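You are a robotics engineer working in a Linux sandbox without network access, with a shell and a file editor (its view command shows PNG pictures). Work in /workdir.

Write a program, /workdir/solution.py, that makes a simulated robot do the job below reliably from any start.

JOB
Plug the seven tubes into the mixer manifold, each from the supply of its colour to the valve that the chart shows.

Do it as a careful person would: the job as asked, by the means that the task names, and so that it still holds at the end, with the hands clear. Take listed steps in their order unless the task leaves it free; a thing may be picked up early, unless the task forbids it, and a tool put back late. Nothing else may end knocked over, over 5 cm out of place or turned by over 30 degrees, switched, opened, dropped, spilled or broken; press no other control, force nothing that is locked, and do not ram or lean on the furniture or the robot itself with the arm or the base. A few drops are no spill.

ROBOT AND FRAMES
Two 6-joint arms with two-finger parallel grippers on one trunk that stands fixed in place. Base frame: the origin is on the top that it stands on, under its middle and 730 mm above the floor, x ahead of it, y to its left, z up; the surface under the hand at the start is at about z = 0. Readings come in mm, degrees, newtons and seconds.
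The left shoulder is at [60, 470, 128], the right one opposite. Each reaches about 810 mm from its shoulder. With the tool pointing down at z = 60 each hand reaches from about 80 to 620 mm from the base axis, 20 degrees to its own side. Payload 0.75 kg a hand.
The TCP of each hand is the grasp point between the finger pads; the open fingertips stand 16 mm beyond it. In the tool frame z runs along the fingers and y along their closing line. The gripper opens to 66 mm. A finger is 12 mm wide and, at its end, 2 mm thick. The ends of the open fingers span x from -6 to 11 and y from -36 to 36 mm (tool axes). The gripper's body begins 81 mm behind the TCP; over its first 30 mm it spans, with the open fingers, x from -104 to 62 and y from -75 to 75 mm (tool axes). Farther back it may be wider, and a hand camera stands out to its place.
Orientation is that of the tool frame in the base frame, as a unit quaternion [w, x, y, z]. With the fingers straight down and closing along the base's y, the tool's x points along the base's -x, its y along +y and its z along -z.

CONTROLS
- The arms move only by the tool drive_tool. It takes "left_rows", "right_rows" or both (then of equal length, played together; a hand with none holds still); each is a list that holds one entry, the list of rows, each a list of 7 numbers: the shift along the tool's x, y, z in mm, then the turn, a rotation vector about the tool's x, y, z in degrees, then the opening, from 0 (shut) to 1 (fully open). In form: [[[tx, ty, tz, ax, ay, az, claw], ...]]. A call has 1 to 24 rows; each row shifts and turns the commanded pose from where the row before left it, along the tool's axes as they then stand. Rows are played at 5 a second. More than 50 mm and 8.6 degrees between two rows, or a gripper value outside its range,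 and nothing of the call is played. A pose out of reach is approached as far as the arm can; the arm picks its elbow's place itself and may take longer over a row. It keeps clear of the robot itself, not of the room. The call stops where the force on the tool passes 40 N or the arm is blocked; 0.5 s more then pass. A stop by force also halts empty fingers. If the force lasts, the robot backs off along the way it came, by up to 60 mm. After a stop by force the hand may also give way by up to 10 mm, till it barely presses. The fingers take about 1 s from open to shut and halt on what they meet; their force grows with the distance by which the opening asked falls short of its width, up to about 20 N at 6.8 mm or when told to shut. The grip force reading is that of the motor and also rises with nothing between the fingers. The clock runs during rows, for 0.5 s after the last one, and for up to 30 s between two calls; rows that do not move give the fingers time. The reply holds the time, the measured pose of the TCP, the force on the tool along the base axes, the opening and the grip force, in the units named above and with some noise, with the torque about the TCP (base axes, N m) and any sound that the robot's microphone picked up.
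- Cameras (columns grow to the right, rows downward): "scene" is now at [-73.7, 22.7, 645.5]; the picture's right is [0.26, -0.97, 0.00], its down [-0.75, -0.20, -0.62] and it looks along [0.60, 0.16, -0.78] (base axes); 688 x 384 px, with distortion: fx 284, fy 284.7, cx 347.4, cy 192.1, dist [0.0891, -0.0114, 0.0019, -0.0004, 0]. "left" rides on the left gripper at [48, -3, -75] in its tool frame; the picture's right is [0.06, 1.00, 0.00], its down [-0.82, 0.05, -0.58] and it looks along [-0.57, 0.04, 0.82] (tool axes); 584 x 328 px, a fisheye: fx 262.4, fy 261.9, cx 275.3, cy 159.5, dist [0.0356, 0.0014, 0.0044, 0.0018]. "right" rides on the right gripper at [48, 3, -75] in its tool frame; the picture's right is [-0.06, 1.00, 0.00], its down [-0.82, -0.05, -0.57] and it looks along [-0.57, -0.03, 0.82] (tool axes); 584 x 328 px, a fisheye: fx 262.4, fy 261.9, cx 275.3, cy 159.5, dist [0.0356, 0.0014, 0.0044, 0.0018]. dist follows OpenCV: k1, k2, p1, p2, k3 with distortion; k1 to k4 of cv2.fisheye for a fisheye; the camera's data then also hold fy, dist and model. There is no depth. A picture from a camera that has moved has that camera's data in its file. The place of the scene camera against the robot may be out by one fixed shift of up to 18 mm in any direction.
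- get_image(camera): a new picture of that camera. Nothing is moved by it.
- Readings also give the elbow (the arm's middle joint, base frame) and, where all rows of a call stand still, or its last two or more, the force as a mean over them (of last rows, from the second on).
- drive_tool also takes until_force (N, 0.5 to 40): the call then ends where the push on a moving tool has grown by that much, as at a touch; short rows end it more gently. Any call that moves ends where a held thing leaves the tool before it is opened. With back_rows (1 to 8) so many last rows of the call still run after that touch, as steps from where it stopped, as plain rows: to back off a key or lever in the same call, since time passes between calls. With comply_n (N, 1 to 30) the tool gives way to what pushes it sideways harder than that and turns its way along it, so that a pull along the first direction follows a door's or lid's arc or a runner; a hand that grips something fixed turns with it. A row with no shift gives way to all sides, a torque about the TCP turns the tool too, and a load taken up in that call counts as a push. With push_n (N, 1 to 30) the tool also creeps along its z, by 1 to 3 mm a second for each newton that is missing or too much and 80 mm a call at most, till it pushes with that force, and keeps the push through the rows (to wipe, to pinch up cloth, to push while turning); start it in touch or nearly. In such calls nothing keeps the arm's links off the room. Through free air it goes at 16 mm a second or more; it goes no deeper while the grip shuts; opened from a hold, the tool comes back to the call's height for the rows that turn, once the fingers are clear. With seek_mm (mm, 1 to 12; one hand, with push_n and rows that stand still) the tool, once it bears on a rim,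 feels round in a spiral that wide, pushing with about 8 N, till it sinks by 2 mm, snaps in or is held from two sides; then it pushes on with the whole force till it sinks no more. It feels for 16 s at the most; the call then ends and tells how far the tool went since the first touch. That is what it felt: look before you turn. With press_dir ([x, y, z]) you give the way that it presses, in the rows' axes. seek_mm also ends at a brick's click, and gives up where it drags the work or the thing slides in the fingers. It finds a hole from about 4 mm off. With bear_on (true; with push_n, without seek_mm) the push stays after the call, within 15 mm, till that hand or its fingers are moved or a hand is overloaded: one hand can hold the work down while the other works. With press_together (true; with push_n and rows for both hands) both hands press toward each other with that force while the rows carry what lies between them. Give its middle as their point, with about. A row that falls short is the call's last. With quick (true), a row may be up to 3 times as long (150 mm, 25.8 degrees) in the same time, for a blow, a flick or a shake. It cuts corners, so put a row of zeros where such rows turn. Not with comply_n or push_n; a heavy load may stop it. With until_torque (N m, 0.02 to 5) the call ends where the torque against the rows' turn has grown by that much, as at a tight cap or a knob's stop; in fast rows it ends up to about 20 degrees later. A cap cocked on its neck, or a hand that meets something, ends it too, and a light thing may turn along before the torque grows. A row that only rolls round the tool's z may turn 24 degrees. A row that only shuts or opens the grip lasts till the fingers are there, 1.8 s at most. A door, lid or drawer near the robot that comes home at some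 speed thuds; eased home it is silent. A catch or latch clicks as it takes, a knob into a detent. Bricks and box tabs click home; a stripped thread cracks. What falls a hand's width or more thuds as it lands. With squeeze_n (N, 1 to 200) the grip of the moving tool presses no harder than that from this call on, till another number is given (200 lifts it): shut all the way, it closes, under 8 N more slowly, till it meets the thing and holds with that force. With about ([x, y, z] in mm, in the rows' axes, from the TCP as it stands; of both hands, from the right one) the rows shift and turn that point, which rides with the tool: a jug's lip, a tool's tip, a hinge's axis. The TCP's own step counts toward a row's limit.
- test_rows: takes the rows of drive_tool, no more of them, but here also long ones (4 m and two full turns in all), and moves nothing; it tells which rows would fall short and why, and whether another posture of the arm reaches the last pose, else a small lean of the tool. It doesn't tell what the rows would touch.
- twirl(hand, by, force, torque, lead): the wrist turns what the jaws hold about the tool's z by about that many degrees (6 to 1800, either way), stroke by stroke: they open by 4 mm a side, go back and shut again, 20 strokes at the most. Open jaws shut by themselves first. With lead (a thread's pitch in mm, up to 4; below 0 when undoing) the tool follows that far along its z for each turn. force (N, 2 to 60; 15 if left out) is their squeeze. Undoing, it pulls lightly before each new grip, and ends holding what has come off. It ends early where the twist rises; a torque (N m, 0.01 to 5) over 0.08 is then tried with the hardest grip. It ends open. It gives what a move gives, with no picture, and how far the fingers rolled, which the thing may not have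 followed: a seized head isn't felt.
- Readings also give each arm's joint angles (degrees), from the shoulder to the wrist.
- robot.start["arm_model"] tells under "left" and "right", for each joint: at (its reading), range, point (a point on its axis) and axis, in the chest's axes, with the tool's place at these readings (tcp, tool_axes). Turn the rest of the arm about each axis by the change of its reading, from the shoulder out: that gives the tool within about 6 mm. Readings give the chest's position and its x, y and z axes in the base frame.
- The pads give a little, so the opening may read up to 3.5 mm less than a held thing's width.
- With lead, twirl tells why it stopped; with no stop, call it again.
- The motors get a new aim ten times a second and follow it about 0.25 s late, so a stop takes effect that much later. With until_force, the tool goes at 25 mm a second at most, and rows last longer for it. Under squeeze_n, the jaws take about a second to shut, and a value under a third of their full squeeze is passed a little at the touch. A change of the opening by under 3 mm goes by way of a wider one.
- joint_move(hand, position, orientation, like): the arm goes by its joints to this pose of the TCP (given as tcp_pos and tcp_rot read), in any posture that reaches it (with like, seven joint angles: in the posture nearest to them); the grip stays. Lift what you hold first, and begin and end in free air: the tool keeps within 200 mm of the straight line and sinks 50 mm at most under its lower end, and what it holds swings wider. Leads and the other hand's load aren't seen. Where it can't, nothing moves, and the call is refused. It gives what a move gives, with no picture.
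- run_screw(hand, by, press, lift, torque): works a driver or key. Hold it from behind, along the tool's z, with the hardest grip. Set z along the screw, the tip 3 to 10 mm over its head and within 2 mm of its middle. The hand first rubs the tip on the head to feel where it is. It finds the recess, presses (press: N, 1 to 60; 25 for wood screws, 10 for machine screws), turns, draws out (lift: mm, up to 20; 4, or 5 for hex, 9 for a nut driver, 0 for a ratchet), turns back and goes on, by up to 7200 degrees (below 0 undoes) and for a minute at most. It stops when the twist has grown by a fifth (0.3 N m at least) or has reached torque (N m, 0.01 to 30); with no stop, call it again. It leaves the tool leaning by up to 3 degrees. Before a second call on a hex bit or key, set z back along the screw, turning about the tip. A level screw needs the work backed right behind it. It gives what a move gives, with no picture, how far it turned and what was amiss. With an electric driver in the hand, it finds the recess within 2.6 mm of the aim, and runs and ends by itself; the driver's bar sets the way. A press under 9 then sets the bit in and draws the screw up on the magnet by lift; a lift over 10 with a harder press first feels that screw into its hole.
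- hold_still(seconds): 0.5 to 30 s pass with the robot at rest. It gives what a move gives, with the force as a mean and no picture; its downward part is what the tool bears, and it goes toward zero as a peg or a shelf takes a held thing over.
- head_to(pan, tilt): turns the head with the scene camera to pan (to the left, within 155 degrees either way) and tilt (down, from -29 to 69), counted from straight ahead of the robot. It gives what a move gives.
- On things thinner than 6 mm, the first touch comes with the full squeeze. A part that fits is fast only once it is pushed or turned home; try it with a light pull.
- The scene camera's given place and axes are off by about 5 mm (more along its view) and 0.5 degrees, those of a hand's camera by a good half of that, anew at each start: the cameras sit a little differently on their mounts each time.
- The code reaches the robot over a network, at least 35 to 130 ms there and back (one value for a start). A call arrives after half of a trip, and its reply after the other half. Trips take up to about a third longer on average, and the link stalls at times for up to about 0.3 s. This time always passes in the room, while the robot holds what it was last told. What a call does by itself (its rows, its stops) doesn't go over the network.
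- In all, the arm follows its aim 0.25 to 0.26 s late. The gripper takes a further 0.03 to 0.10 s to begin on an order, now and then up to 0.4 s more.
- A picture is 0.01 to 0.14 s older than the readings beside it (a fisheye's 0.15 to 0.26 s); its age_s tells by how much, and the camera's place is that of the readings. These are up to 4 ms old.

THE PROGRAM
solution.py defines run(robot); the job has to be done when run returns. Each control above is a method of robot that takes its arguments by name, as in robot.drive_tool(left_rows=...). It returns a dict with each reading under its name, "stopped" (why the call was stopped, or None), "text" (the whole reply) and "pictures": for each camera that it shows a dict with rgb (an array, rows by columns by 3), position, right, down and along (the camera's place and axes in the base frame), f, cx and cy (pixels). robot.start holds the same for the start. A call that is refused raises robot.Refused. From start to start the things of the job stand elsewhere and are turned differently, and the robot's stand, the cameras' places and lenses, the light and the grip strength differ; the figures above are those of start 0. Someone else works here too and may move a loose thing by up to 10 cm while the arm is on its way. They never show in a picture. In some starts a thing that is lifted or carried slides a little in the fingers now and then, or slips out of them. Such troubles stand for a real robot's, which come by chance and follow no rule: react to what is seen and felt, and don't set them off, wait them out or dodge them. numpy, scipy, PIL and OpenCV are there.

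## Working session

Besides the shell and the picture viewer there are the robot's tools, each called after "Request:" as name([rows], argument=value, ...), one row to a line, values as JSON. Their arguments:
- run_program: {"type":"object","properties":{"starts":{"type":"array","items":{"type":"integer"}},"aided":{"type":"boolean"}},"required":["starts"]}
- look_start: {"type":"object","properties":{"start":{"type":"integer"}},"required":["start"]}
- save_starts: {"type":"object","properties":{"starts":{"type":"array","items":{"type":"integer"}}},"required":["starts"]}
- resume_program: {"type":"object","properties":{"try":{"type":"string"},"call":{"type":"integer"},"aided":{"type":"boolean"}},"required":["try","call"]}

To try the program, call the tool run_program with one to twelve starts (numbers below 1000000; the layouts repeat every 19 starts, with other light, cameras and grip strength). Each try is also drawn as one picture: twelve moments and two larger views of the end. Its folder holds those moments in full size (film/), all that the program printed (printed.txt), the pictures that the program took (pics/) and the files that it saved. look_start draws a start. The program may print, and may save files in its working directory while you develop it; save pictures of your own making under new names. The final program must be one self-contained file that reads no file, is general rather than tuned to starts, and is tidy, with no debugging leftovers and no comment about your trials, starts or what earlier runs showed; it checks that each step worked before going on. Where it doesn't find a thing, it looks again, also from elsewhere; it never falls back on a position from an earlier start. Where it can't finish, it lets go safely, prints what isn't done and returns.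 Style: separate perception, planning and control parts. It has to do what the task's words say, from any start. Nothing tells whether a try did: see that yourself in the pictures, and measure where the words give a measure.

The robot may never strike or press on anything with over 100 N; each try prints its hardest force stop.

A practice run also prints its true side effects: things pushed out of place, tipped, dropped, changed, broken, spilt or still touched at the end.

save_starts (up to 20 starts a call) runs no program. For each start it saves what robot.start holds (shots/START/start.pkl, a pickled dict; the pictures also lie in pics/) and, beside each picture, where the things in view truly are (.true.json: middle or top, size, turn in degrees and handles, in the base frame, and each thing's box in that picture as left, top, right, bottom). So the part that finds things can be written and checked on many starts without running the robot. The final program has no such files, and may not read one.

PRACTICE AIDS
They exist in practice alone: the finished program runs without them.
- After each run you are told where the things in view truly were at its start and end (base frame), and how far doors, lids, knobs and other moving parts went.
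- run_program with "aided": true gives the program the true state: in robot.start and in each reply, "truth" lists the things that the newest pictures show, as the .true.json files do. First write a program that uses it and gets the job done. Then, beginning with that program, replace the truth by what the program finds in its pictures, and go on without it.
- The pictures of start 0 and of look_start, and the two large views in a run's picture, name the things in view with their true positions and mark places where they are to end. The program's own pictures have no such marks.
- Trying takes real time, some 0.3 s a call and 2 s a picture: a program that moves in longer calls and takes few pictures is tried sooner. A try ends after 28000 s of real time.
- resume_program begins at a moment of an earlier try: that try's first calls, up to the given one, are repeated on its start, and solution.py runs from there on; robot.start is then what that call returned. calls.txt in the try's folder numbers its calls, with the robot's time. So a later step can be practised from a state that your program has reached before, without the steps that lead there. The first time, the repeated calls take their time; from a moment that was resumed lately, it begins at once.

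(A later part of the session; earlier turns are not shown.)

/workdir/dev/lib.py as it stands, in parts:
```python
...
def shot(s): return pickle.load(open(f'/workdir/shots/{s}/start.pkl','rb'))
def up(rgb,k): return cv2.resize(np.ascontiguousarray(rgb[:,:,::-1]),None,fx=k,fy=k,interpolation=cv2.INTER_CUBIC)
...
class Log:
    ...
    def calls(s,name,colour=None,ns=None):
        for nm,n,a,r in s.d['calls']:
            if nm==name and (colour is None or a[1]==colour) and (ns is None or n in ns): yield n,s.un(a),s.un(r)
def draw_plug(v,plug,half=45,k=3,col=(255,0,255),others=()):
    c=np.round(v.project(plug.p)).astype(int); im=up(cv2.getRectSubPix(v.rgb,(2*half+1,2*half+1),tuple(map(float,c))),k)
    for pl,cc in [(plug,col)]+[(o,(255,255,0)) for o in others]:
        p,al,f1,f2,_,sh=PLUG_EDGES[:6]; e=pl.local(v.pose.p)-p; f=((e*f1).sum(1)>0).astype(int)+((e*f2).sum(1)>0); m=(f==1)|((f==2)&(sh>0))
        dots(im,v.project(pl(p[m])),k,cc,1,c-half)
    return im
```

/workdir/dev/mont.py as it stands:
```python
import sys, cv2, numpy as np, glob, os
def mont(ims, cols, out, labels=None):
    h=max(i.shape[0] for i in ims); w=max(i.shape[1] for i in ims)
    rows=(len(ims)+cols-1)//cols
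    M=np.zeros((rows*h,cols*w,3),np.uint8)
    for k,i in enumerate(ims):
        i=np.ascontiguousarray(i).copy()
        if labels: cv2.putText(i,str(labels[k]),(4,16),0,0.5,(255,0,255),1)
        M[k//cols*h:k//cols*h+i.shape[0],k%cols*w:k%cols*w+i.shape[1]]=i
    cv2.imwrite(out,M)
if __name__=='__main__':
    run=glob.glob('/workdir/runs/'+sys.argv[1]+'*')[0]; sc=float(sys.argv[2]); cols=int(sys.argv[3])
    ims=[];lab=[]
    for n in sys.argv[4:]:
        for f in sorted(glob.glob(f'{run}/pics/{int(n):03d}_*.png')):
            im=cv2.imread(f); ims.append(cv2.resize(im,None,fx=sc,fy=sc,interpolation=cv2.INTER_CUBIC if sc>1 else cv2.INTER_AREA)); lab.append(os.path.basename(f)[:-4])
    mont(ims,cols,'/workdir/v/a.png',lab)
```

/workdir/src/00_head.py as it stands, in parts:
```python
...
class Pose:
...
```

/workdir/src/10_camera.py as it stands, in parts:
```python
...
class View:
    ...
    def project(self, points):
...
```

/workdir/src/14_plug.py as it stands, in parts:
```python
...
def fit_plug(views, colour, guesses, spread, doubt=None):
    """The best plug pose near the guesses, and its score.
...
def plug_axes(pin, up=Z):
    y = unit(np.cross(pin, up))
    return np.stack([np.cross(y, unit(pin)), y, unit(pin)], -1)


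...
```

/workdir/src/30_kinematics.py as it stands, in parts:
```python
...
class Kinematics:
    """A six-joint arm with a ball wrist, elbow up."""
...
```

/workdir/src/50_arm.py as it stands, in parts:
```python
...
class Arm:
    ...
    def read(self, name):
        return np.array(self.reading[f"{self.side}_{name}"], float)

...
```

```bash
cd /workdir && cat src/60_job.py; cat dev/build.sh dev/dbg.py dev/x1.py dev/last.sh dev/show.py dev/lib.py
```

```text
class Job:
    def __init__(self, robot):
        self.robot, self.room = robot, Room()
        self.left, self.right = (Arm(robot, side, self.room) for side in ("left", "right"))
        self.scene_fix = Pose(np.zeros(3), np.eye(3))
        self.bounds = None

    # ---- Getting to know the bench ----

    def park(self, arm):
        rest = Pose(np.array([280.0, 480, 330] if arm is self.left else [190.0, -330, 300]), upright_axes(180))
        if length(arm.goal.p - rest.p) < 5:
            return
        if self.room.chart is None:
            arm.move(Pose(np.array([arm.goal.p[0], max(arm.goal.p[1], rest.p[1]), rest.p[2]]), arm.goal.R), rest)
        else:
            arm.travel(rest)

    def scene(self):
        view = View(self.robot.get_image(camera="scene")["pictures"]["scene"])
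        view.pose = self.scene_fix * view.pose
        return view

    def prepare(self):
        room = self.room
        self.park(self.right)
        self.park(self.left)
        for pan, tilt in ((20, 53), (10, 48), (32, 48), (-10, 53)):
            self.robot.head_to(pan=pan, tilt=tilt)
            self.robot.hold_still(seconds=0.5)
            view = self.scene()
            manifold, chart = find_manifold(view), read_chart(view)
            if manifold and chart:
                break
        else:
            raise Setback("the manifold and its chart were not found")
        room.supplies, room.valves = name_colours(ring_colours(view, manifold)[SUPPLY]), chart[1]
        room.manifold, room.chart = Pose(level(manifold.p, MANIFOLD_HEIGHT), manifold.R), chart[0]
        self.calibrate_left()
        R = turn(Z, bearing(room.manifold.R[:, 0]) - bearing(manifold.R[:, 0]))
        self.scene_fix = Pose(room.manifold.p - R @ manifold.p, R)
        view.pose = self.scene_fix * view.pose
        room.chart = (read_chart(view) or chart)[0]
        self.park(self.left)
        self.calibrate_right()
        self.park(self.right)

    def calibrate_left(self):
        front, side = (grip_axes(-Z, heading(angle), 42) for angle in (180, 90))
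        views = [((-60, 0, 150), upright_axes(180)), ((0, -60, 110), upright_axes(-100)), ((36, 90, 70), side),
                 ((36, -40, 60), side), ((10, 0, 100), upright_axes(20)), ((-36, -90, 60), front),
                 ((-36, 90, 60), front)]
        self.calibrate(self.left, [Pose(self.room.manifold.p + p, R) for p, R in views], known=False)

    def calibrate_right(self):
        middle = self.room.manifold.p
        views = [((-40, -170, 250), -90), ((-20, -190, 170), -30), ((-110, -170, 160), -135),
                 ((-30, -170, 170), 180), ((-60, -130, 150), 140), ((-30, -190, 130), -90)]
        self.calibrate(self.right, [view_pose(self.right.mount, middle + eye, middle - 60 * Y, heading(top))
                                    for eye, top in views], known=True)

    def calibrate(self, arm, tools, known):
        """Finds where the arm truly is from how its camera sees the manifold."""
        room, mount, first, sightings = self.room, arm.mount, self.room.manifold, []
        if not known:
            first = Pose(first.p, turn(Z, bearing(first.R[:, 0])))
        for tool in tools:
            if arm.model.margin(tool) < 0:
                continue
            arm.travel(tool)
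            arm.move(tool)
            view = arm.look()
            seen = track_manifold(view, room.manifold, room.supplies, (), 21 if len(sightings) > 2 else 45)
            if seen:
                sightings.append((arm.model.joints(arm.reported), seen.inverse() * view.pose))
                offsets, arm.mount, manifold, misfits = calibrate(arm.model, mount, sightings, first, known)
                arm.goal = arm.model.pose(arm.model.joints(arm.goal) + offsets - arm.offsets)
                arm.offsets = offsets
                room.manifold = first if known else manifold
        if len(sightings) < 4 or np.median(misfits) > 2:
            raise Setback(f"the {arm.side} arm could not be measured against the manifold")

    def sight_manifold(self, view, reach=6):
        room = self.room
        seen = track_manifold(view, room.manifold, room.supplies, room.plugged, reach)
        if seen is None:
            raise Setback("the manifold is not where it was")
        room.manifold = seen

    def survey(self):
        """Finds the loose tubes in the scene picture."""
        room = self.room
        self.park(self.left)
        self.park(self.right)
        view = self.scene()
        found = [find_tube(view, colour, room.manifold, room.chart)
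                 for colour in COLOURS if colour not in room.plugged.values()]
        tubes = {tube.colour: tube for tube in found if tube}
        room.courses.update({colour: tube.points for colour, tube in tubes.items()})
        if self.bounds is None:
            points = np.vstack(list(room.courses.values()))[:, :2]
            self.bounds = points.min(0) - 30, points.max(0) + 30
        return tubes

    # ---- Laying a tube out ----

    def look_along(self, arm, frame):
        """Two pictures from above a tube that lies along the frame's x axis."""
        options = []
        for sense, back, inward in product((1, -1), (20, 70), (0, 60)):
            along, across = sense * frame.R[:, 0], frame.R[:, 1]
            eye = frame.p + 260 * Z + back * along + inward * unit(level(self.room.manifold.p / 2 + arm.model.shoulder / 2 - frame.p))
            tools = [view_pose(arm.mount, eye + side * across, frame.p + 40 * along, along) for side in (-45, 45)]
            options.append((min(*map(arm.model.margin, tools), 25) + min(np.min(self.room.clearances(tools, 66)), 25)
                            - 0.02 * np.abs(arm.model.joints(tools[0]) - arm.model.joints(arm.goal)).max() - 0.05 * inward, tools))
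        return self.look_from(arm, max(options, key=lambda option: option[0])[1])

    def look_from(self, arm, tools):
        views, arm.opening = [], 66.0
        for tool in tools:
            arm.travel(tool)
            arm.move(tool)
            views.append(arm.look())
        return views

    def carry(self, colour, tubes, aside=False):
        """Lays the tube out for plugging or, if another lies on it, puts that one aside."""
        room, tube = self.room, tubes[colour]
        arm = min(self.left, self.right, key=lambda a: length(a.model.shoulder - tube.frame.p))
        views = self.look_along(arm, tube.frame)
        close = [other for other in tubes.values() if length(other.points[:, None] - tube.points).min() < 70]
        traced = {other.colour: trace_tube(views, other.colour, other.frame, room.manifold, room.chart) for other in close}
        tube = traced[colour]
        if tube is None:
            raise Setback(f"the {colour} tube is not where it was")
        room.courses.update({name: other.points for name, other in traced.items() if other})
        on_top = [name for name, other in traced.items() if other and name != colour and lies_on(other, tube)]
        if on_top:
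            return self.carry(on_top[0], {name: tubes[name] for name in tubes if name != colour}, aside=True)
        place = plan_aside(room, tube, self.bounds) if aside else plan_stage(room, colour)
        plan = plan_tube_grip(room, arm.model, tube, place)
        if plan is None:
            raise Setback(f"the {colour} tube is out of reach")
        _, grip, release, overhang = plan
        arm.opening = TUBE_OPENING
        arm.travel(grip.shifted(-50 * grip.R[:, 2]))
        arm.move(grip.shifted(-18 * grip.R[:, 2]), step=12)
        arm.settle(1.2)
        arm.look()
        arm.move(grip.shifted(-1.5 * Z), step=5)
        if not 2 < arm.grip(1.0) < 9:
            raise Setback(f"the fingers missed the {colour} tube")
        lift = overhang + 10
        stops = [grip.shifted(lift * Z), release.shifted(lift * Z)]
        arm.move(stops[0], step=15)
        if not aside:
            corner = room.manifold(np.append((MANIFOLD_HALF + 35) * [-1, np.sign(room.manifold.local(grip.p)[1])], 0))
            path = straight_path(arm.model, *stops)
            arm.move(Pose(level(corner, stops[1].p[2]), path[len(path) // 2].R), step=20)
        arm.move(stops[1], step=20)
        arm.move(release, step=12)
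        arm.grip(TUBE_OPENING + 10)
        arm.move(release.shifted(60 * Z))
        return None if aside else place

    # ---- Plugging ----

    def take_from_table(self, colour, place):
        arm, room = self.left, self.room
        self.park(self.right)
        views = self.look_along(arm, place)
        tube = trace_tube(views, colour, place, room.manifold, room.chart)
        if tube is None:
            raise Setback(f"the {colour} tube is not where it was laid")
        room.courses[colour] = tube.points
        guess = Pose(level(tube.points[-1], BODY_RADIUS), plug_axes(level(tube.direction(len(tube.points) - 5))))
        plug, _ = fit_plug(views, colour, [guess], (2, 2, 5, 6, 4, 8), near(guess, (1.5, 5, 12, 12, 4, 10)))
        return self.take_plug(colour, views, plug, lambda plug: Pose(plug.p, plug_axes(plug.R[:, 2])) * TABLE_GRIP)

    def take_plug(self, colour, views, plug, plan):
        arm = self.left
        grip = plan(plug)
        arm.opening = PLUG_OPENING + 10
        arm.travel(grip.shifted(-80 * grip.R[:, 2]))
        arm.move(grip.shifted(-40 * grip.R[:, 2]), rest=1)
        view = arm.look()
        plug, _ = fit_plug(views + [view], colour, [plug], (1.5, 1.5, 1.5, 4, 4, 12))
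        grip = plan(plug)
        arm.opening = PLUG_OPENING
        arm.move(grip.shifted(-8 * grip.R[:, 2]), step=8)
        arm.settle()
        arm.move(grip, step=3)
        if not 11 < arm.grip(0.0) < 17:
            raise Setback(f"the fingers missed the {colour} plug")
        held = arm.pose.inverse() * plug
        return self.see_held(colour, Pose(held.p * [1, 0, 1], plug_axes(held.R[:, 2] * [1, 0, 1], -X)), [arm.look()])

    def see_held(self, colour, held, views):
        """The plug's pose in the tool frame."""
        if self.left.width < 11:
            raise Setback(f"the {colour} plug slipped out of the fingers")
        return find_held_plug([view.riding(self.left.mount) for view in views], colour, held)[0]

    def plug_supply(self, colour, held):
        arm, room = self.left, self.room
        socket = room.socket_of(colour, SUPPLY)
        seat = room.seat(socket)
        upright = plug_axes(-Z, Y)
        start = arm.goal * held
        stops = [start.shifted([0, -20, 150]),
                 Pose(level(start.p, 250) + [40, -60, 0], turn_onto(Z, [-1, -1, 1.2]) @ upright),
                 Pose(level(seat.p, 260) - 30 * X, turn(Y, -35) @ upright),
                 Pose(level(seat.p, 200), turn(Y, -10) @ upright)]
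        for stop in stops:
            arm.move(stop * held.inverse(), step=15)
        self.insert(colour, held, socket, 90)
        room.courses[colour] = bent_tube(seat, Pose(level(seat.p, 45) - 165 * X, plug_axes(-X - Z)))

    def plug_valve(self, colour):
        arm, room = self.left, self.room
        supply, socket = room.seat(room.socket_of(colour, SUPPLY)), room.socket_of(colour, VALVE)
        target = level(supply.p, 50) - 160 * X
        views = self.look_from(arm, [view_pose(arm.mount, target + eye, target, top) for eye, top in
                                     (((0, 110, 200), -Y), ((-80, -40, 190), -X))])
        plug, score = find_hanging_plug(views, colour, supply.p)
        if plug is None:
            raise Setback(f"the free {colour} plug was not found")
        room.courses[colour] = bent_tube(supply, plug)
        outward = unit(level(plug.p - supply.p))
        held = self.take_plug(colour, views, plug,
                              lambda plug: Pose(plug.p, plug_axes(plug.R[:, 2], outward + Z)) * plug_grip(50, 9.5))
        seat = room.seat(socket)
        toward, span = unit(level(seat.p - supply.p)), length(seat.p - supply.p)
        stops = []
        for way, distance, height, tilt in ((outward, 160, 120, 55), (outward, 125, 175, 70), (toward, 125, 175, 60),
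                                            (toward, span + 15, 130, 20)):
            R = turn(np.cross(way, Z), tilt) @ plug_axes(-Z, -X + 0.3 * way)
            stops.append(Pose(level(supply.p, height) + distance * way, R))
        for stop in stops:
            arm.move(stop * held.inverse(), step=12)
        self.insert(colour, held, socket, 180)
        room.courses[colour] = bent_tube(supply, seat)

    def insert(self, colour, held, socket, side):
        arm, room = self.left, self.room
        views = []

        def tool_at(height):
            seat = room.seat(socket)
            pin = seat.R[:, 2]
            return Pose(seat.p - (height + PIN_TIP - BODY_HALF) * pin, plug_axes(pin, heading(side))) * held.inverse()

        for height in (45, 12):
            arm.move(tool_at(height), step=10)
            arm.settle(1.0)
            views.append(arm.look())
            self.sight_manifold(views[-1])
            held = self.see_held(colour, held, views)
        arm.move(tool_at(4), step=3)
        arm.settle(0.5)
        for depth in range(4, 34, 4):
            heard = arm.move(tool_at(-depth), step=2.1)
            if "snap" in heard:
                break
        else:
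            raise Setback(f"the {colour} plug did not go in")
        room.plugged[socket] = colour
        arm.move(arm.pose)
        arm.grip(PLUG_OPENING)
        arm.move(arm.goal.shifted(-60 * arm.goal.R[:, 2]), step=12)
#!/bin/bash
# build.sh [extra files...] : src + extras -> solution.py
cd /workdir; cat src/*.py "$@" > solution.py; python3 -m py_compile solution.py && wc -l solution.py


# ---- development only ----
import pickle, time, traceback, functools
np.set_printoptions(precision=1, suppress=True, linewidth=200)
DBG = dict(views=[], moves=[], calls=[], truth=[], t=0)
def _wrap(owner, name, after):
    f = owner[name] if isinstance(owner, dict) else getattr(owner, name)
    def g(*a, **k):
        r = f(*a, **k); after(r, *a, **k); return r
    if isinstance(owner, dict): owner[name] = g
    else: setattr(owner, name, g)
class Tap:
    def __init__(s, robot): s.r = robot; s.start = robot.start; s.Refused = robot.Refused; s.n = 0
    def __getattr__(s, name):
        def g(**k):
            r = getattr(s.r, name)(**k); s.n += 1; DBG['n'] = s.n
            DBG['truth'] = r.get('truth', []); DBG['t'] = r.get('time', DBG['t'])
            for l in r['text'].split('\n'):
                if l.startswith('heard'): say(l)
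            return r
        return g
def say(*a): print('[%d %.0f]' % (DBG.get('n', 0), DBG['t']), *a)
def _view(v, owner):
    v.id = len(DBG['views']); arm = isinstance(owner, Arm)
    DBG['views'].append(dict(png=cv2.imencode('.png', v.rgb)[1], pose=(v.pose.p, v.pose.R), focal=v.focal, centre=v.centre, dist=v.dist, fisheye=v.fisheye,
        tool=(owner.pose.p, owner.pose.R) if arm else None, width=owner.width if arm else None, truth=DBG['truth'], n=DBG['n'], where=[f.name for f in traceback.extract_stack() if f.name not in ('g', '_view')][-3:]))
def _plain(x):
    if isinstance(x, View): return ('view', x.id, x.pose.p, x.pose.R, bool(x.clear.all()))
    if isinstance(x, Pose): return ('pose', x.p, x.R)
    if isinstance(x, Tube): return ('tube', x.colour, x.points, x.seen)
    if isinstance(x, Room): return ('room', _plain(vars(x)))
    if isinstance(x, (list, tuple)): return [_plain(y) for y in x]
    if isinstance(x, dict): return {k: _plain(y) for k, y in x.items()}
    return None if callable(x) or isinstance(x, Kinematics) else x
def _true(colour, plug):
    P = [t for t in DBG['truth'] if t['name'] == colour + ' plug']
    if not P or plug is None: return ''
    t = min(P, key=lambda t: length(t['centre'] - plug.p))
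    return 'err %s tilt %.0f/%s' % (plug(3 * Z) - t['centre'], angle_between(plug.R[:, 2], -Z), t.get('tilt'))
def _rec(name, show=None):
    def after(r, *a, **k):
        DBG['calls'].append((name, DBG['n'], _plain(a), _plain(r)))
        if show: say(name, show(r, *a))
    if name in globals(): _wrap(globals(), name, after)
def _ids(vs): return [v.id for v in vs]
_wrap(Arm, 'look', _view); _wrap(Job, 'scene', _view)
def _move(r, arm, aims):
    DBG['moves'].append((arm.side, DBG['n'], arm.model.joints(arm.aim), arm.model.joints(arm.reported), arm.model.joints(arm.goal) - arm.offsets, arm.sense.copy(), arm.lead.copy(),
                         arm.read('contact_force'), arm.read('ft_torque'), arm.width, arm.pose.p - arm.goal.p))
    if VERBOSE: say('  ', arm.side[0], arm.goal.p, 'err', arm.pose.p - arm.goal.p, 'F', arm.read('contact_force'), 'w', arm.width, arm.read('grasp_force'))
_wrap(Arm, 'play', _move)
_rec('fit_plug', lambda r, v, c, *a: '%s %s %s pin %s score %.2f %s' % (_ids(v), c, r[0].p, r[0].R[:, 2] * 10, r[1], '' if v[0].clear.all() else _true(c, r[0])))
_rec('find_held_plug', lambda r, v, c, g: 'guess %s slant %.1f -> %.1f %s' % (g.p, angle_between(g.R[:, 2], Z), angle_between(r[0].R[:, 2], Z), _true(c, DBG['job'].left.pose * r[0])))
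_rec('find_hanging_plug', lambda r, v, c, s, *a: r[0] and 'az %.0f dist %.0f z %.0f score %.2f %s' % (bearing(r[0].p - s) % 360, length(level(r[0].p - s)), r[0].p[2], r[1], _true(c, r[0])))
_rec('track_manifold', lambda r, v, g, *a: (v.id, r and '%s %s' % (r.p - g.p, turn_vector(r.R @ g.R.T))))
_rec('trace_tube')
_rec('lies_on', lambda r, a, b: (a.colour, b.colour, bool(r)))
_rec('plan_tube_grip', lambda r, room, m, t, p: r and '%s score %.0f grip %s z %s release %s over %d' % (t.colour, r[0], r[1].p, r[1].R[:, 2] * 10, r[2].p, r[3]))
_wrap(globals(), 'calibrate', lambda r, m, mt, s, *a: len(s) > 4 and say('cal', r[0], r[1].p, r[2].p, r[3]))
VERBOSE = False
def debugged(body):
    def run(robot):
        t0 = time.time()
        try:
            body(Tap(robot))
        except Exception:
            say(traceback.format_exc()[-900:])
        finally:
            DBG.pop('job', None); pickle.dump(DBG, open('log.pkl', 'wb'))
        say('real', time.time() - t0); print(' ' * 3000)
    return run
VERBOSE=True
@debugged
def run(robot):
    job=DBG['job']=Job(robot); job.prepare()
    for colour in job.room.supplies[::-1][:1]:
        place=None
        while place is None: place=job.carry(colour,job.survey())
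        job.plug_supply(colour,job.take_from_table(colour,place)); job.scene()
        job.plug_valve(colour); job.scene()
#!/bin/bash
n=$(ls /workdir/runs | tail -1 | cut -c1-3)
for d in /workdir/runs/${2:-$n}_start${1:-*}; do echo "== $(basename $d)"; grep -v '^ *$' $d/printed.txt | tr -s ' ' | cut -c1-200; done
exec(open('/workdir/dev/lib.py').read())
L=Log(sys.argv[1]); sc=float(sys.argv[2]); cols=int(sys.argv[3]); N=len(L.d['views']); ids=[]
for a in sys.argv[4:]:
    ids+=list(range(N))[slice(*[int(x) if x else None for x in a.split(':')])] if ':' in a else [int(a)%N]
V=[L.view(i) for i in ids]
mont([cv2.resize(v.rgb[:,:,::-1],(int(584*sc),int(328*sc)),interpolation=cv2.INTER_AREA if sc<1 else cv2.INTER_CUBIC) if v.fisheye else cv2.resize(v.rgb[70:290,140:532,::-1],(int(584*sc),int(328*sc)),interpolation=cv2.INTER_CUBIC) for v in V],cols,'/workdir/v/a.png',[f'{v.id} n{v.n} {v.where[-1]}' for v in V])
import glob,pickle,sys,os,json
for _f in sorted(glob.glob('/workdir/src/*.py')): exec(compile(open(_f).read(),_f,'exec'))
sys.path.append('/workdir/dev')
from mont import mont
np.set_printoptions(precision=2,suppress=True,linewidth=200)
def shot(s): return pickle.load(open(f'/workdir/shots/{s}/start.pkl','rb'))
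def up(rgb,k): return cv2.resize(np.ascontiguousarray(rgb[:,:,::-1]),None,fx=k,fy=k,interpolation=cv2.INTER_CUBIC)
def dots(im,uv,k,col=(255,0,255),r=1,off=(0,0)):
    for u in uv.reshape(-1,2):
        if np.all(np.abs(u)<5000): cv2.circle(im,tuple(int(v) for v in np.round((u-off+.5)*k-.5)),r,col,-1)
def rays(v,uv):
    uv=np.asarray(uv,float).reshape(-1,1,2); K=np.array([[v.focal[0],0,v.centre[0]],[0,v.focal[1],v.centre[1]],[0,0,1]])
    n=(cv2.fisheye.undistortPoints(uv,K,v.dist[:4]) if v.fisheye else cv2.undistortPoints(uv,K,v.dist)).reshape(-1,2)
    return unit(np.c_[n,np.ones(len(n))])@v.pose.R.T
def tcp(r,side='left'): return Pose(np.array(r[side+'_tcp_pos'],float),Rotation.from_quat(np.roll(r[side+'_tcp_rot'],-1)).as_matrix())
def calviews(s):
    """calibrated views of run 010"""
    K,x,N=pickle.load(open('/workdir/dev/sol.pkl','rb'))[s]; M=pickle.load(open('/workdir/dev/cal.pkl','rb'))[s][0]
    Mt=Pose(M.p+[x[0],x[1],x[15]],turn_by([x[16],x[17],x[2]])@M.R)
    L=pickle.load(open(f'/workdir/runs/010_start{s}/log.pkl','rb')); V=[]
    for tag,r,p in L[1:]:
        v=View(p['pictures']['left']); T=K.pose(K.joints(tcp(r))+x[3:9]); v.pose=T*Pose(x[9:12],turn_by(x[12:15]))*N; v.hide_fingers(T,66); v.truth=p.get('truth'); V.append(v)
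    sc=View(L[0][2]['pictures']['scene']); F=find_manifold(sc); sc.pose.p+=Mt.p-F.p; sc.truth=L[0][2].get('truth')
    return Mt,sc,V
class Log:
    def __init__(s,run):
        s.dir=sorted(glob.glob(f'/workdir/runs/{run}'))[-1]; s.d=pickle.load(open(s.dir+'/log.pkl','rb')); s.name=os.path.basename(s.dir)
    def view(s,i):
        d=s.d['views'][i]; v=View.__new__(View); v.rgb=cv2.imdecode(d['png'],1); v.pose=Pose(*d['pose']); v.id=i
        for k in('focal','centre','dist','fisheye','truth','n','where','width'): setattr(v,k,d[k])
        v.clear=np.pad(np.ones(np.array(v.rgb.shape[:2])-4,np.float32),2)
        if d['tool']: v.tool=Pose(*d['tool']); v.hide_fingers(v.tool,d['width'])
        return v
    def un(s,x):
        if isinstance(x,tuple):
            if x[0]=='view':
                v=s.view(x[1]); v.pose=Pose(x[2],x[3]); return v.riding(v.pose) if x[4] else v
            if x[0]=='room':
                r=Room(); vars(r).update(s.un(x[1])); return r
            return Pose(*x[1:]) if x[0]=='pose' else Tube(*x[1:])
        if isinstance(x,list): return [s.un(y) for y in x]
        if isinstance(x,dict): return {k:s.un(y) for k,y in x.items()}
        return x
    def calls(s,name,colour=None,ns=None):
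        for nm,n,a,r in s.d['calls']:
            if nm==name and (colour is None or a[1]==colour) and (ns is None or n in ns): yield n,s.un(a),s.un(r)
def draw_plug(v,plug,half=45,k=3,col=(255,0,255),others=()):
    c=np.round(v.project(plug.p)).astype(int); im=up(cv2.getRectSubPix(v.rgb,(2*half+1,2*half+1),tuple(map(float,c))),k)
    for pl,cc in [(plug,col)]+[(o,(255,255,0)) for o in others]:
        p,al,f1,f2,_,sh=PLUG_EDGES[:6]; e=pl.local(v.pose.p)-p; f=((e*f1).sum(1)>0).astype(int)+((e*f2).sum(1)>0); m=(f==1)|((f==2)&(sh>0))
        dots(im,v.project(pl(p[m])),k,cc,1,c-half)
    return im
```

View /workdir/start0/pics/000_scene.png

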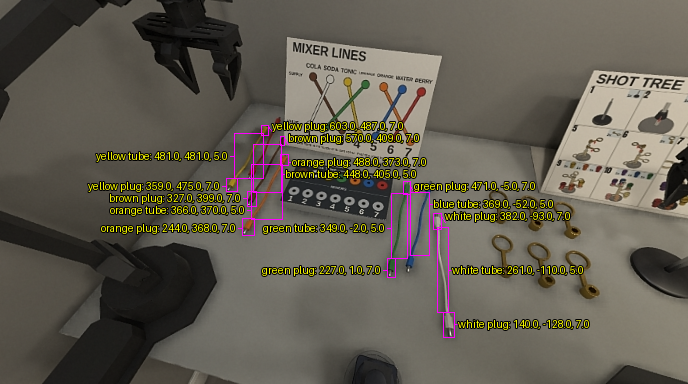

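```bash
cd /workdir && dev/last.sh | tail -75; python3 dev/show.py 011_start0 1 2 17:23; ls runs/011_start0 runs/011_start0/film
```

```text
[56 94] l [536.8 446.8 35. ] err [ 1.1 -0.5 -1. ] F [ 0.5 -0.4 1.5] w 19.9 0.1
[57 95] l [536.8 446.8 35. ] err [-1.3 -0.5 -1.2] F [ 4.3 -0.2 -1.4] w 19.9 0.1
[58 96] l [536.8 446.8 35. ] err [-0.2 -0.4 -0.8] F [ 3.8 0. -1.4] w 19.9 0.1
[60 97] l [536.8 446.8 15.5] err [0.7 1.6 0.8] F [ 0.5 -0.2 2.5] w 19.9 0.1
[61 98] l [536.8 446.8 15.5] err [0.6 3.1 0.7] F [1.3 0.3 7.2] w 5.1 19.9
[62 101] l [536.8 446.8 147. ] err [1.4 2.1 0.7] F [ 0. -0.6 -2.6] w 5.1 20.5
[63 104] l [292.9 343.6 152. ] err [0.5 1.9 5.1] F [ 3. -2. 1.1] w 5.1 19.9
[64 107] l [161. 130.8 152. ] err [ 1.4 1.9 -0.4] F [-0.3 3.1 -2.4] w 5.1 19.8
[65 110] l [161. 130.8 22. ] err [ 2.8 2. -0.3] F [-0.6 -0.9 1.8] w 5.1 20.0
[66 111] l [161. 130.8 22. ] err [ 2.9 2.1 -1.4] F [ 0. -0.1 1.1] w 30.0 0.0
[67 112] l [161. 130.8 82. ] err [2.8 2.6 1.1] F [ 1.1 0. -2.2] w 30.0 0.1
[68 114] l [180.3 184.1 172.8] err [ 0.9 -0.1 1.8] F [-2. 3.9 -1.6] w 65.9 0.0
[69 115] l [180.3 184.1 172.8] err [ 1. -0.2 1.9] F [-1.2 2.4 -1.3] w 65.9 0.1
[71 116] l [121.5 173.7 172.5] err [1. 2.2 1.9] F [ 1.2 -4.9 0.8] w 65.9 0.1
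[72 117] l [121.5 173.7 172.5] err [1. 2.3 1.9] F [ 1. -3.7 0.5] w 65.9 0.0
[73 117] fit_plug [17, 18] red [118.5 243.3 7.4] pin [-3.6 9.3 0.1] score 0.77 
[75 124] l [143.6 178.1 68.5] err [ 1.5 -0.9 -0.4] F [-0.8 3.5 0.6] w 37.8 0.1
[76 125] l [132.6 206.5 42.6] err [ 2.1 -0.9 -0.8] F [ 0.8 -3.5 -1.6] w 37.8 0.1
[77 125] fit_plug [17, 18, 19] red [118.6 243.5 6.8] pin [-3.6 9.3 0.1] score 0.79 
[78 127] l [124.1 229.5 21.3] err [ 2.2 -0.5 0.5] F [ 0.5 -5.6 -1.8] w 28.1 0.0
[79 128] l [124.1 229.5 21.3] err [ 2.1 -0.3 0.5] F [ 1.2 -3.6 -0.8] w 28.1 0.1
[80 129] l [124.1 229.5 21.3] err [-0.4 -1.1 0.5] F [ 0.3 -1.9 -2.3] w 28.1 0.1
[81 130] l [124.1 229.5 21.3] err [-0.4 -1.1 0.5] F [ 0.5 -1.9 -1.7] w 28.1 0.1
[82 130] l [124.1 229.5 21.3] err [-1.5 -1. 1.3] F [ 0.5 -0.9 -1.2] w 28.1 0.1
[83 132] l [121.9 235.2 16.1] err [-2.7 1.8 3. ] F [ 1.1 -3.4 -2. ] w 28.1 0.0
[84 133] l [121.9 235.2 16.1] err [-2.8 2.1 3.3] F [ 1.2 -4.1 0.2] w 13.7 19.6
[85 133] fit_plug [20] red [ 5.1 0. 12.7] pin [-6.7 -0. 7.4] score 0.75 
[85 133] find_held_plug guess [ 5.6 -0. 12.8] slant 41.2 -> 42.3 
[86 136] l [121.9 215.2 166.1] err [-9. 2.7 5. ] F [ 0.2 -0.5 -2.7] w 13.7 20.1
[88 146] l [154.4 187.9 260.6] err [-12.3 8.4 4.6] F [-0.2 -2.8 1.7] w 14.0 20.1
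[89 151] l [411.3 71.4 264.9] err [-10.8 8.4 11.4] F [-2.6 3.9 -1.8] w 13.7 19.9
[90 152] l [443.7 71.4 205.8] err [-7.4 9.6 13.1] F [-4.4 2.2 -1.9] w 13.7 20.4
[91 155] l [444.6 71.2 107.2] err [-5. 6.6 15.4] F [ 0.3 -1. 1.3] w 13.7 19.6
[92 156] l [444.6 71.2 107.2] err [-1.7 3.3 3.5] F [-3.8 2.6 -0.8] w 13.7 19.3
[93 156] l [444.6 71.2 107.2] err [-1. 1.1 0.4] F [-4.9 3.2 0. ] w 13.7 19.7
[94 157] l [444.6 71.2 107.2] err [-1.2 -1. 2. ] F [-1.8 1.3 0.3] w 13.7 20.2
[95 158] l [444.6 71.2 107.2] err [ 1.4 1. -1.1] F [-3.7 3.6 0.1] w 13.7 20.3
[96 158] track_manifold (21, '[ 1. 1.3 -0.6] [ 0.1 -0. 0. ]')
[96 158] fit_plug [21] red [ 6.9 0.3 16.7] pin [-4.3 0.1 9. ] score 0.76 
[96 158] find_held_plug guess [ 5.1 0. 12.7] slant 42.3 -> 25.3 
[97 160] l [445.9 73.6 79.7] err [ 1.2 1.3 -2.1] F [-3.9 2.4 -0.7] w 13.7 20.2
[98 160] l [445.9 73.6 79.7] err [-0.1 0.3 -1. ] F [ 0.5 -0.7 -2.4] w 13.7 20.1
[99 161] l [445.9 73.6 79.7] err [ 0.5 0.8 -1.6] F [ 4.8 -3.7 -1.9] w 13.7 19.9
[100 162] l [445.9 73.6 79.7] err [0.8 1. 0.8] F [ 0.5 0.4 -3.1] w 13.7 20.1
[101 163] l [445.9 73.6 79.7] err [ 0.1 0.4 -0.9] F [ 6. -3.8 -1.2] w 13.7 19.5
[102 163] track_manifold (22, '[-1.4 -0.8 -0.7] [-0.1 0.1 -0.1]')
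[102 163] fit_plug [21, 22] red [ 6.8 0.4 18. ] pin [-4.1 0. 9.1] score 0.65 
[102 163] find_held_plug guess [ 6.9 0.3 16.7] slant 25.3 -> 24.4 
[103 164] l [444.4 73.1 72.5] err [ 0. 0.3 -2.9] F [-1.9 0.7 0.4] w 13.7 19.9
[104 165] l [444.4 73.1 72.5] err [ 0.2 -0.5 1.5] F [ 2.2 -3.4 -2.4] w 13.7 20.5
[105 166] l [444.4 73.1 72.5] err [-0.8 -0. -0.7] F [ 6.3 -5.1 -0.6] w 13.7 19.8
[106 167] l [444.4 73.1 72.5] err [0.2 0. 1.7] F [-4. 3.1 -0.2] w 13.7 19.8
[107 168] l [444.4 73.1 72.5] err [ 0. -0.9 0.5] F [0.5 0.3 1.4] w 13.7 20.4
[108 169] l [444.4 73.1 64.5] err [ 0.5 -0.9 0.1] F [ 0.8 -0.4 0.8] w 13.7 20.0
[109 170] l [444.4 73.1 60.5] err [ 1.2 -2.3 3.9] F [-0.2 0.8 6.5] w 13.7 19.3
[110 171] l [444.4 73.1 56.5] err [ 1.3 -3.2 7.6] F [-0.4 0.9 8.2] w 13.7 20.3
[111 172] l [444.4 73.1 52.5] err [ 1.8 -6. 10.1] F [-1. -0.1 9.4] w 14.0 20.3
[112 173] l [444.4 73.2 48.5] err [ 1.6 -7.6 13. ] F [ 1.1 -2.6 10. ] w 13.7 20.3
[113 174] l [444.4 73.2 44.5] err [ 1.8 -9.8 15.3] F [ 1.9 -2.4 11.9] w 14.0 20.1
[114 175] l [444.4 73.2 40.5] err [ 1.5 -11.7 16.3] F [ 2.2 -4.6 12.1] w 14.0 19.3
[115 176] l [444.4 73.2 36.5] err [ 1.3 -13.1 17.5] F [ 2.5 -5.8 11.5] w 14.0 19.5
[115 176] Traceback (most recent call last):
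 File "solution.py", line 1314, in run
 body(Tap(robot))
 ~~~~^^^^^^^^^^^^
 File "solution.py", line 1328, in run
 job.plug_supply(colour,job.take_from_table(colour,place)); job.scene()
 ~~~~~~~~~~~~~~~^^^^^^^^^^^^^^^^^^^^^^^^^^^^^^^^^^^^^^^^^^
 File "solution.py", line 1194, in plug_supply
 self.insert(colour, held, socket, 90)
 ~~~~~~~~~~~^^^^^^^^^^^^^^^^^^^^^^^^^^
 File "solution.py", line 1244, in insert
 raise Setback(f"the {colour} plug did not go in")
<run_path>.Setback: the red plug did not go in
[115 176] real 194.6683759689331
runs/011_start0:
calls.txt
film
film.png
log.pkl
pics
printed.txt
solution.py

runs/011_start0/film:
00_0s.png
01_7s.png
02_30s.png
03_49s.png
04_61s.png
05_80s.png
06_85s.png
07_104s.png
08_116s.png
09_130s.png
10_160s.png
11_176s.png
```

View /workdir/v/a.png

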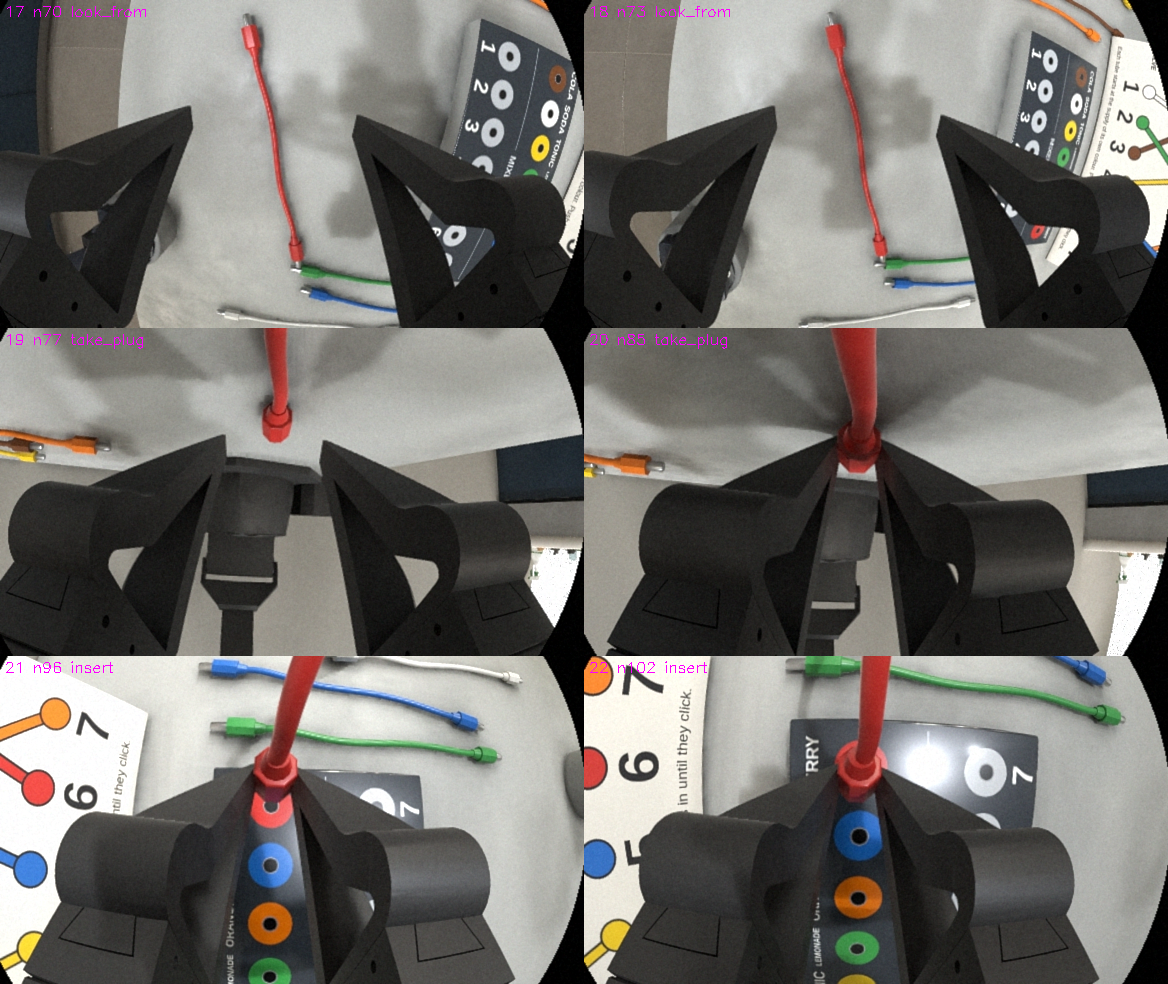

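```bash
cd /workdir && cat > dev/t11.py <<'E'
exec(open('/workdir/dev/lib.py').read())
L=Log('011_start0'); ims=[];lab=[]
for n,a,r in L.calls('find_held_plug'):
    v=a[0][-1]; 
    c=np.round(v.project(r[0].p)).astype(int); ims.append(up(cv2.getRectSubPix(v.rgb,(81,81),tuple(map(float,c))),5)); lab.append(str(v.id))
    ims.append(draw_plug(v,r[0],40,5)); lab.append('%.2f'%r[1])
    for sl in (20,25,30,35,40,45,50):
        g=Pose(r[0].p,plug_axes([-np.sin(np.radians(sl)),0,np.cos(np.radians(sl))],-X))
        p,s=fit_plug([v],'red',[g],(2,.4,2,.3,0.1,.5))
        print(v.id,sl,p.p,round(s,3))
ims=ims[::2]+ims[1::2]; lab=lab[::2]+lab[1::2]
mont(ims,3,'v/a.png',lab)
E
python3 dev/t11.py
```

```text
20 20 [ 9.7  -0.22  9.1 ] 0.575
20 25 [ 8.2  -0.01  6.57] 0.658
20 30 [7.41 0.05 6.07] 0.598
20 35 [8.51 0.05 5.09] 0.697
20 40 [ 5.84 -0.04 11.21] 0.722
20 45 [ 4.47  0.1  14.12] 0.725
20 50 [ 2.13  0.22 19.31] 0.664
21 20 [ 7.1   0.21 18.77] 0.717
21 25 [ 6.52  0.34 17.81] 0.786
21 30 [ 8.7  -0.17  7.45] 0.628
21 35 [ 6.82  0.05 11.21] 0.6
21 40 [ 6.46 -0.14  9.11] 0.651
21 45 [ 4.85 -0.07 12.94] 0.674
21 50 [ 3.05  0.19 16.53] 0.644
22 20 [13.06  0.16  8.84] 0.671
22 25 [12.4   0.39  7.69] 0.779
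22 30 [11.44  0.21  8.07] 0.681
22 35 [11.36 -0.02  5.62] 0.615
22 40 [11.08  0.06  4.21] 0.647
22 45 [10.09 -0.24  4.95] 0.711
22 50 [ 8.25 -0.11  9.2 ] 0.635
```

View /workdir/v/a.png

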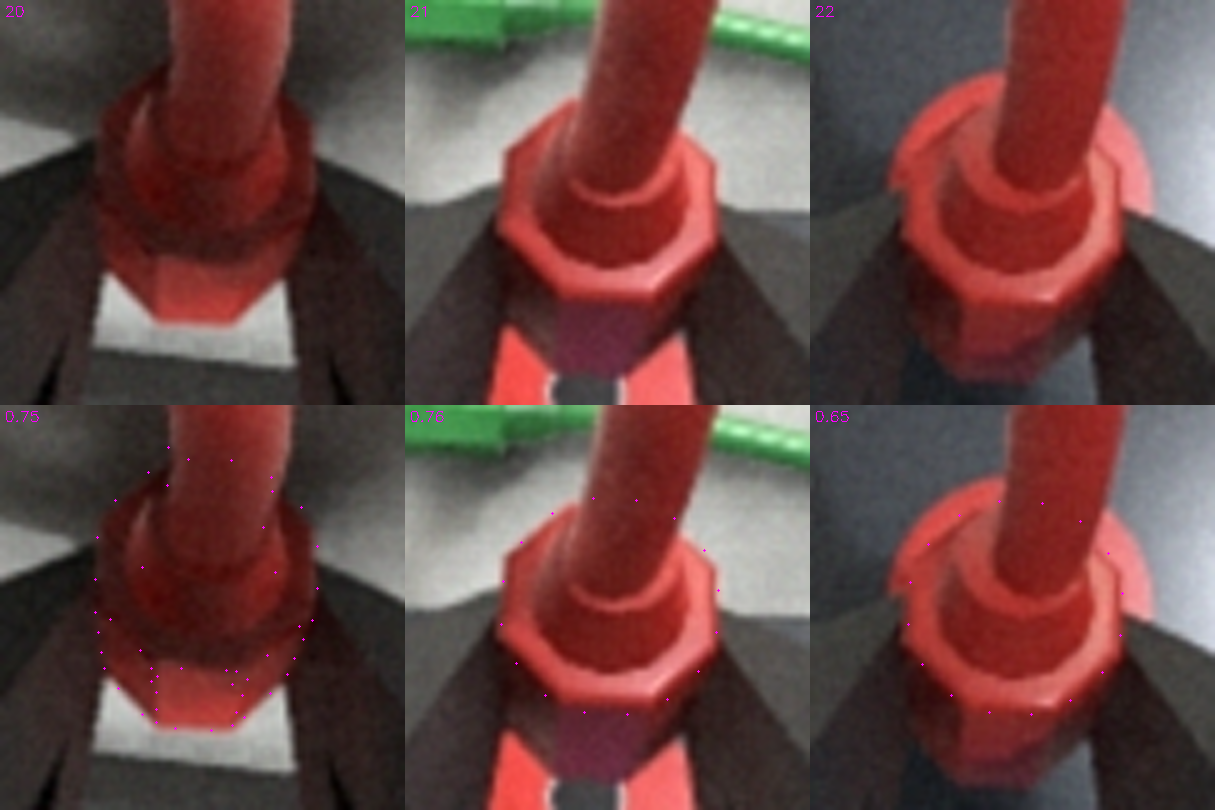

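```bash
cd /workdir && cat > dev/t12.py <<'E'
exec(open('/workdir/dev/lib.py').read())
L=Log('011_start0'); K=Kinematics(shot(0),'left'); print(K.limits.T,K.lengths,K.crank)
for side,n,qc,qr,qg,s,lead,F,T,w,e in L.d['moves']:
    if 75<=n<=108: print(n,'q',np.round(qr,1),'cmd-q',qc-qr,'g-q',qg-qr)
E
python3 dev/t12.py | tr -s ' '
```

```text
[[-175. -104. 2. -175. -105. -175.]
 [ 175. 70. 178. 175. 126. 175.]] [305.84 299.97 199.72] 11.241670011944088
75 q [ 72.4 30. 92.2 1.4 108.2 -175. ] cmd-q [-0.24 -0.08 -0.28 0.62 0.29 -1.04] g-q [-0.02 -0.15 0.28 0.37 0.04 -0.96]
76 q [ 72.4 28.2 101.6 1.6 100.4 -175.3] cmd-q [ 0.16 -1.62 0.63 0.58 -0.13 -0.94] g-q [ 0.13 -0.09 0.19 0.33 0.23 -0.86]
78 q [ 72.5 26.9 108.8 1.8 93.9 -175.4] cmd-q [ 0.17 -1.17 0.38 0.63 0.01 -0.9 ] g-q [ 0.15 0.36 -0.06 0.38 0.36 -0.82]
79 q [ 72.5 26.9 108.8 1.8 93.9 -175.4] cmd-q [ 0.27 0.71 -0.72 0.89 0.89 -1.48] g-q [ 0.14 0.39 -0.12 0.38 0.39 -0.82]
80 q [ 72.8 26.9 108.8 2.2 93.9 -175.2] cmd-q [ 0.07 0.97 -0.79 0.78 1.16 -2.21] g-q [-0.16 0.38 -0.11 -0. 0.38 -0.98]
81 q [ 72.8 26.9 108.8 2.2 93.9 -175.2] cmd-q [-0.28 1.23 -0.87 0.78 1.43 -2.9 ] g-q [-0.16 0.38 -0.11 -0. 0.38 -0.98]
82 q [ 73. 27. 108.7 2.3 94.3 -175.1] cmd-q [-0.55 1.42 -0.85 0.68 1.32 -3.74] g-q [-0.32 0.3 -0.01 -0.1 0.01 -1.14]
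83 q [ 73.2 26.5 110.9 2.3 92.9 -175.4] cmd-q [-0.54 0.77 -0.42 0.73 0.57 -3.39] g-q [-0.45 0.75 -0.58 -0.05 -0.14 -0.78]
84 q [ 73.1 26.3 111. 2.3 92.8 -175.3] cmd-q [-0.5 0.96 -0.58 0.68 0.7 -3.5 ] g-q [-0.41 0.94 -0.74 -0.1 -0.01 -0.9 ]
86 q [ 75. 12.8 97.6 3.7 119.2 -172.8] cmd-q [-1.47 1.03 -1.71 0.37 1.28 -3.35] g-q [-1.48 1.51 -0.87 -0.41 -0.03 -1.05]
88 q [ 96.5 -21.1 111.2 -35.3 86.8 174. ] cmd-q [-4.89 0.19 -0.46 3.54 -3.12 -4.78] g-q [-4.89 0.67 -0.63 3.25 -3.83 -2.48]
89 q [ 45.2 0.4 95.6 16.8 33.8 109. ] cmd-q [-0.91 4.29 -2.97 3.1 1.02 -2.52] g-q [-0.67 3.17 -2.14 2.32 0.31 0.08]
90 q [ 36.1 14.7 82.9 34.5 54.1 105.6] cmd-q [-0.06 4.42 -3.39 1.29 1.77 -0.08] g-q [ 0.17 3.3 -2.55 0.51 0.46 2.52]
91 q [34.2 23.9 87.3 44.7 51.9 97.9] cmd-q [-0.05 4.33 -2.28 0.71 1.35 -0.02] g-q [ 0.18 3.21 -2.44 -0.07 0.64 2.58]
92 q [34.2 26.1 85.9 44.8 52.4 99.2] cmd-q [ 0.33 4.36 -3.56 0.05 1.91 0.84] g-q [ 0.2 1. -1.02 -0.18 0.15 1.34]
93 q [ 34.4 26.9 85.2 44.4 52.5 100.3] cmd-q [ 0.28 4.33 -3.53 0.3 1.83 0.69] g-q [ 0. 0.26 -0.28 0.2 -0.04 0.25]
94 q [ 34.4 27. 85. 45.4 52.7 100.2] cmd-q [ 0.3 4.41 -3.6 -0.06 1.7 0.97] g-q [ 0.03 0.16 -0.15 -0.8 -0.17 0.35]
95 q [ 34.4 27.2 84.9 44.1 52.2 100.9] cmd-q [ 0.3 4.31 -3.53 0.17 1.42 0.49] g-q [ 0.03 -0.05 0.02 0.49 0.27 -0.37]
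97 q [ 39.1 32. 75.6 20.8 58.9 120.9] cmd-q [ 0.11 4.27 -3.61 0.79 2.05 -0.6 ] g-q [-0.16 -0.08 -0.05 1.11 0.3 -1.46]
98 q [ 39. 32. 75.5 21.5 59.2 120.1] cmd-q [-0.18 2.61 -3.54 1.36 1.9 -1.05] g-q [-0.1 -0.08 0.05 0.4 -0.06 -0.59]
99 q [ 38.8 32. 75.9 22.1 58.8 119.1] cmd-q [-0.04 2.61 -2.84 1.12 1.64 -0.5 ] g-q [ 0.11 -0.03 -0.28 -0.13 0.33 0.37]
100 q [ 38.9 31.9 75.4 21.6 59.5 119.7] cmd-q [ 0.22 2.65 -3.52 1.01 1.84 -0.5 ] g-q [ 0.05 0.01 0.23 0.36 -0.31 -0.19]
101 q [ 38.9 32. 75.7 21.8 59. 119.6] cmd-q [ 0.19 2.64 -2.73 1.53 1.5 -0.82] g-q [-0.01 -0. -0.14 0.12 0.17 -0.08]
103 q [ 39.4 32.7 76.1 21. 58.3 120.5] cmd-q [ 0.19 4.04 -2.79 0.95 1.65 -0.3 ] g-q [-0.01 -0.2 -0.2 0.05 0.32 0.14]
104 q [ 39.4 32.5 75.5 21. 59. 120.7] cmd-q [ 0.19 2.45 -3.33 0.99 1.75 -0.47] g-q [-0.02 -0.05 0.4 0.08 -0.41 -0.13]
105 q [ 39.4 32.2 76.6 21.4 57.9 120.3] cmd-q [ 0.19 2.75 -3.19 1.1 2.04 -0.4 ] g-q [-0.01 0.29 -0.74 -0.36 0.77 0.34]
106 q [ 39.4 32.4 75.6 20.8 59. 120.9] cmd-q [ 0.18 4.32 -3.7 0.94 2.08 -0.54] g-q [-0.02 0.06 0.27 0.23 -0.33 -0.34]
107 q [ 39.4 32.5 75.8 21.2 58.6 120.6] cmd-q [ 0.17 4.29 -2.71 1.19 1.66 -0.71] g-q [-0.03 -0.02 0.07 -0.18 0.08 0.03]
108 q [ 39.4 33.2 76.3 21.5 57.6 120.2] cmd-q [ 0.19 4.15 -2.53 1.27 1.54 -0.94] g-q [-0.01 -0.16 0.25 -0.1 -0.04 -0.2 ]
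```

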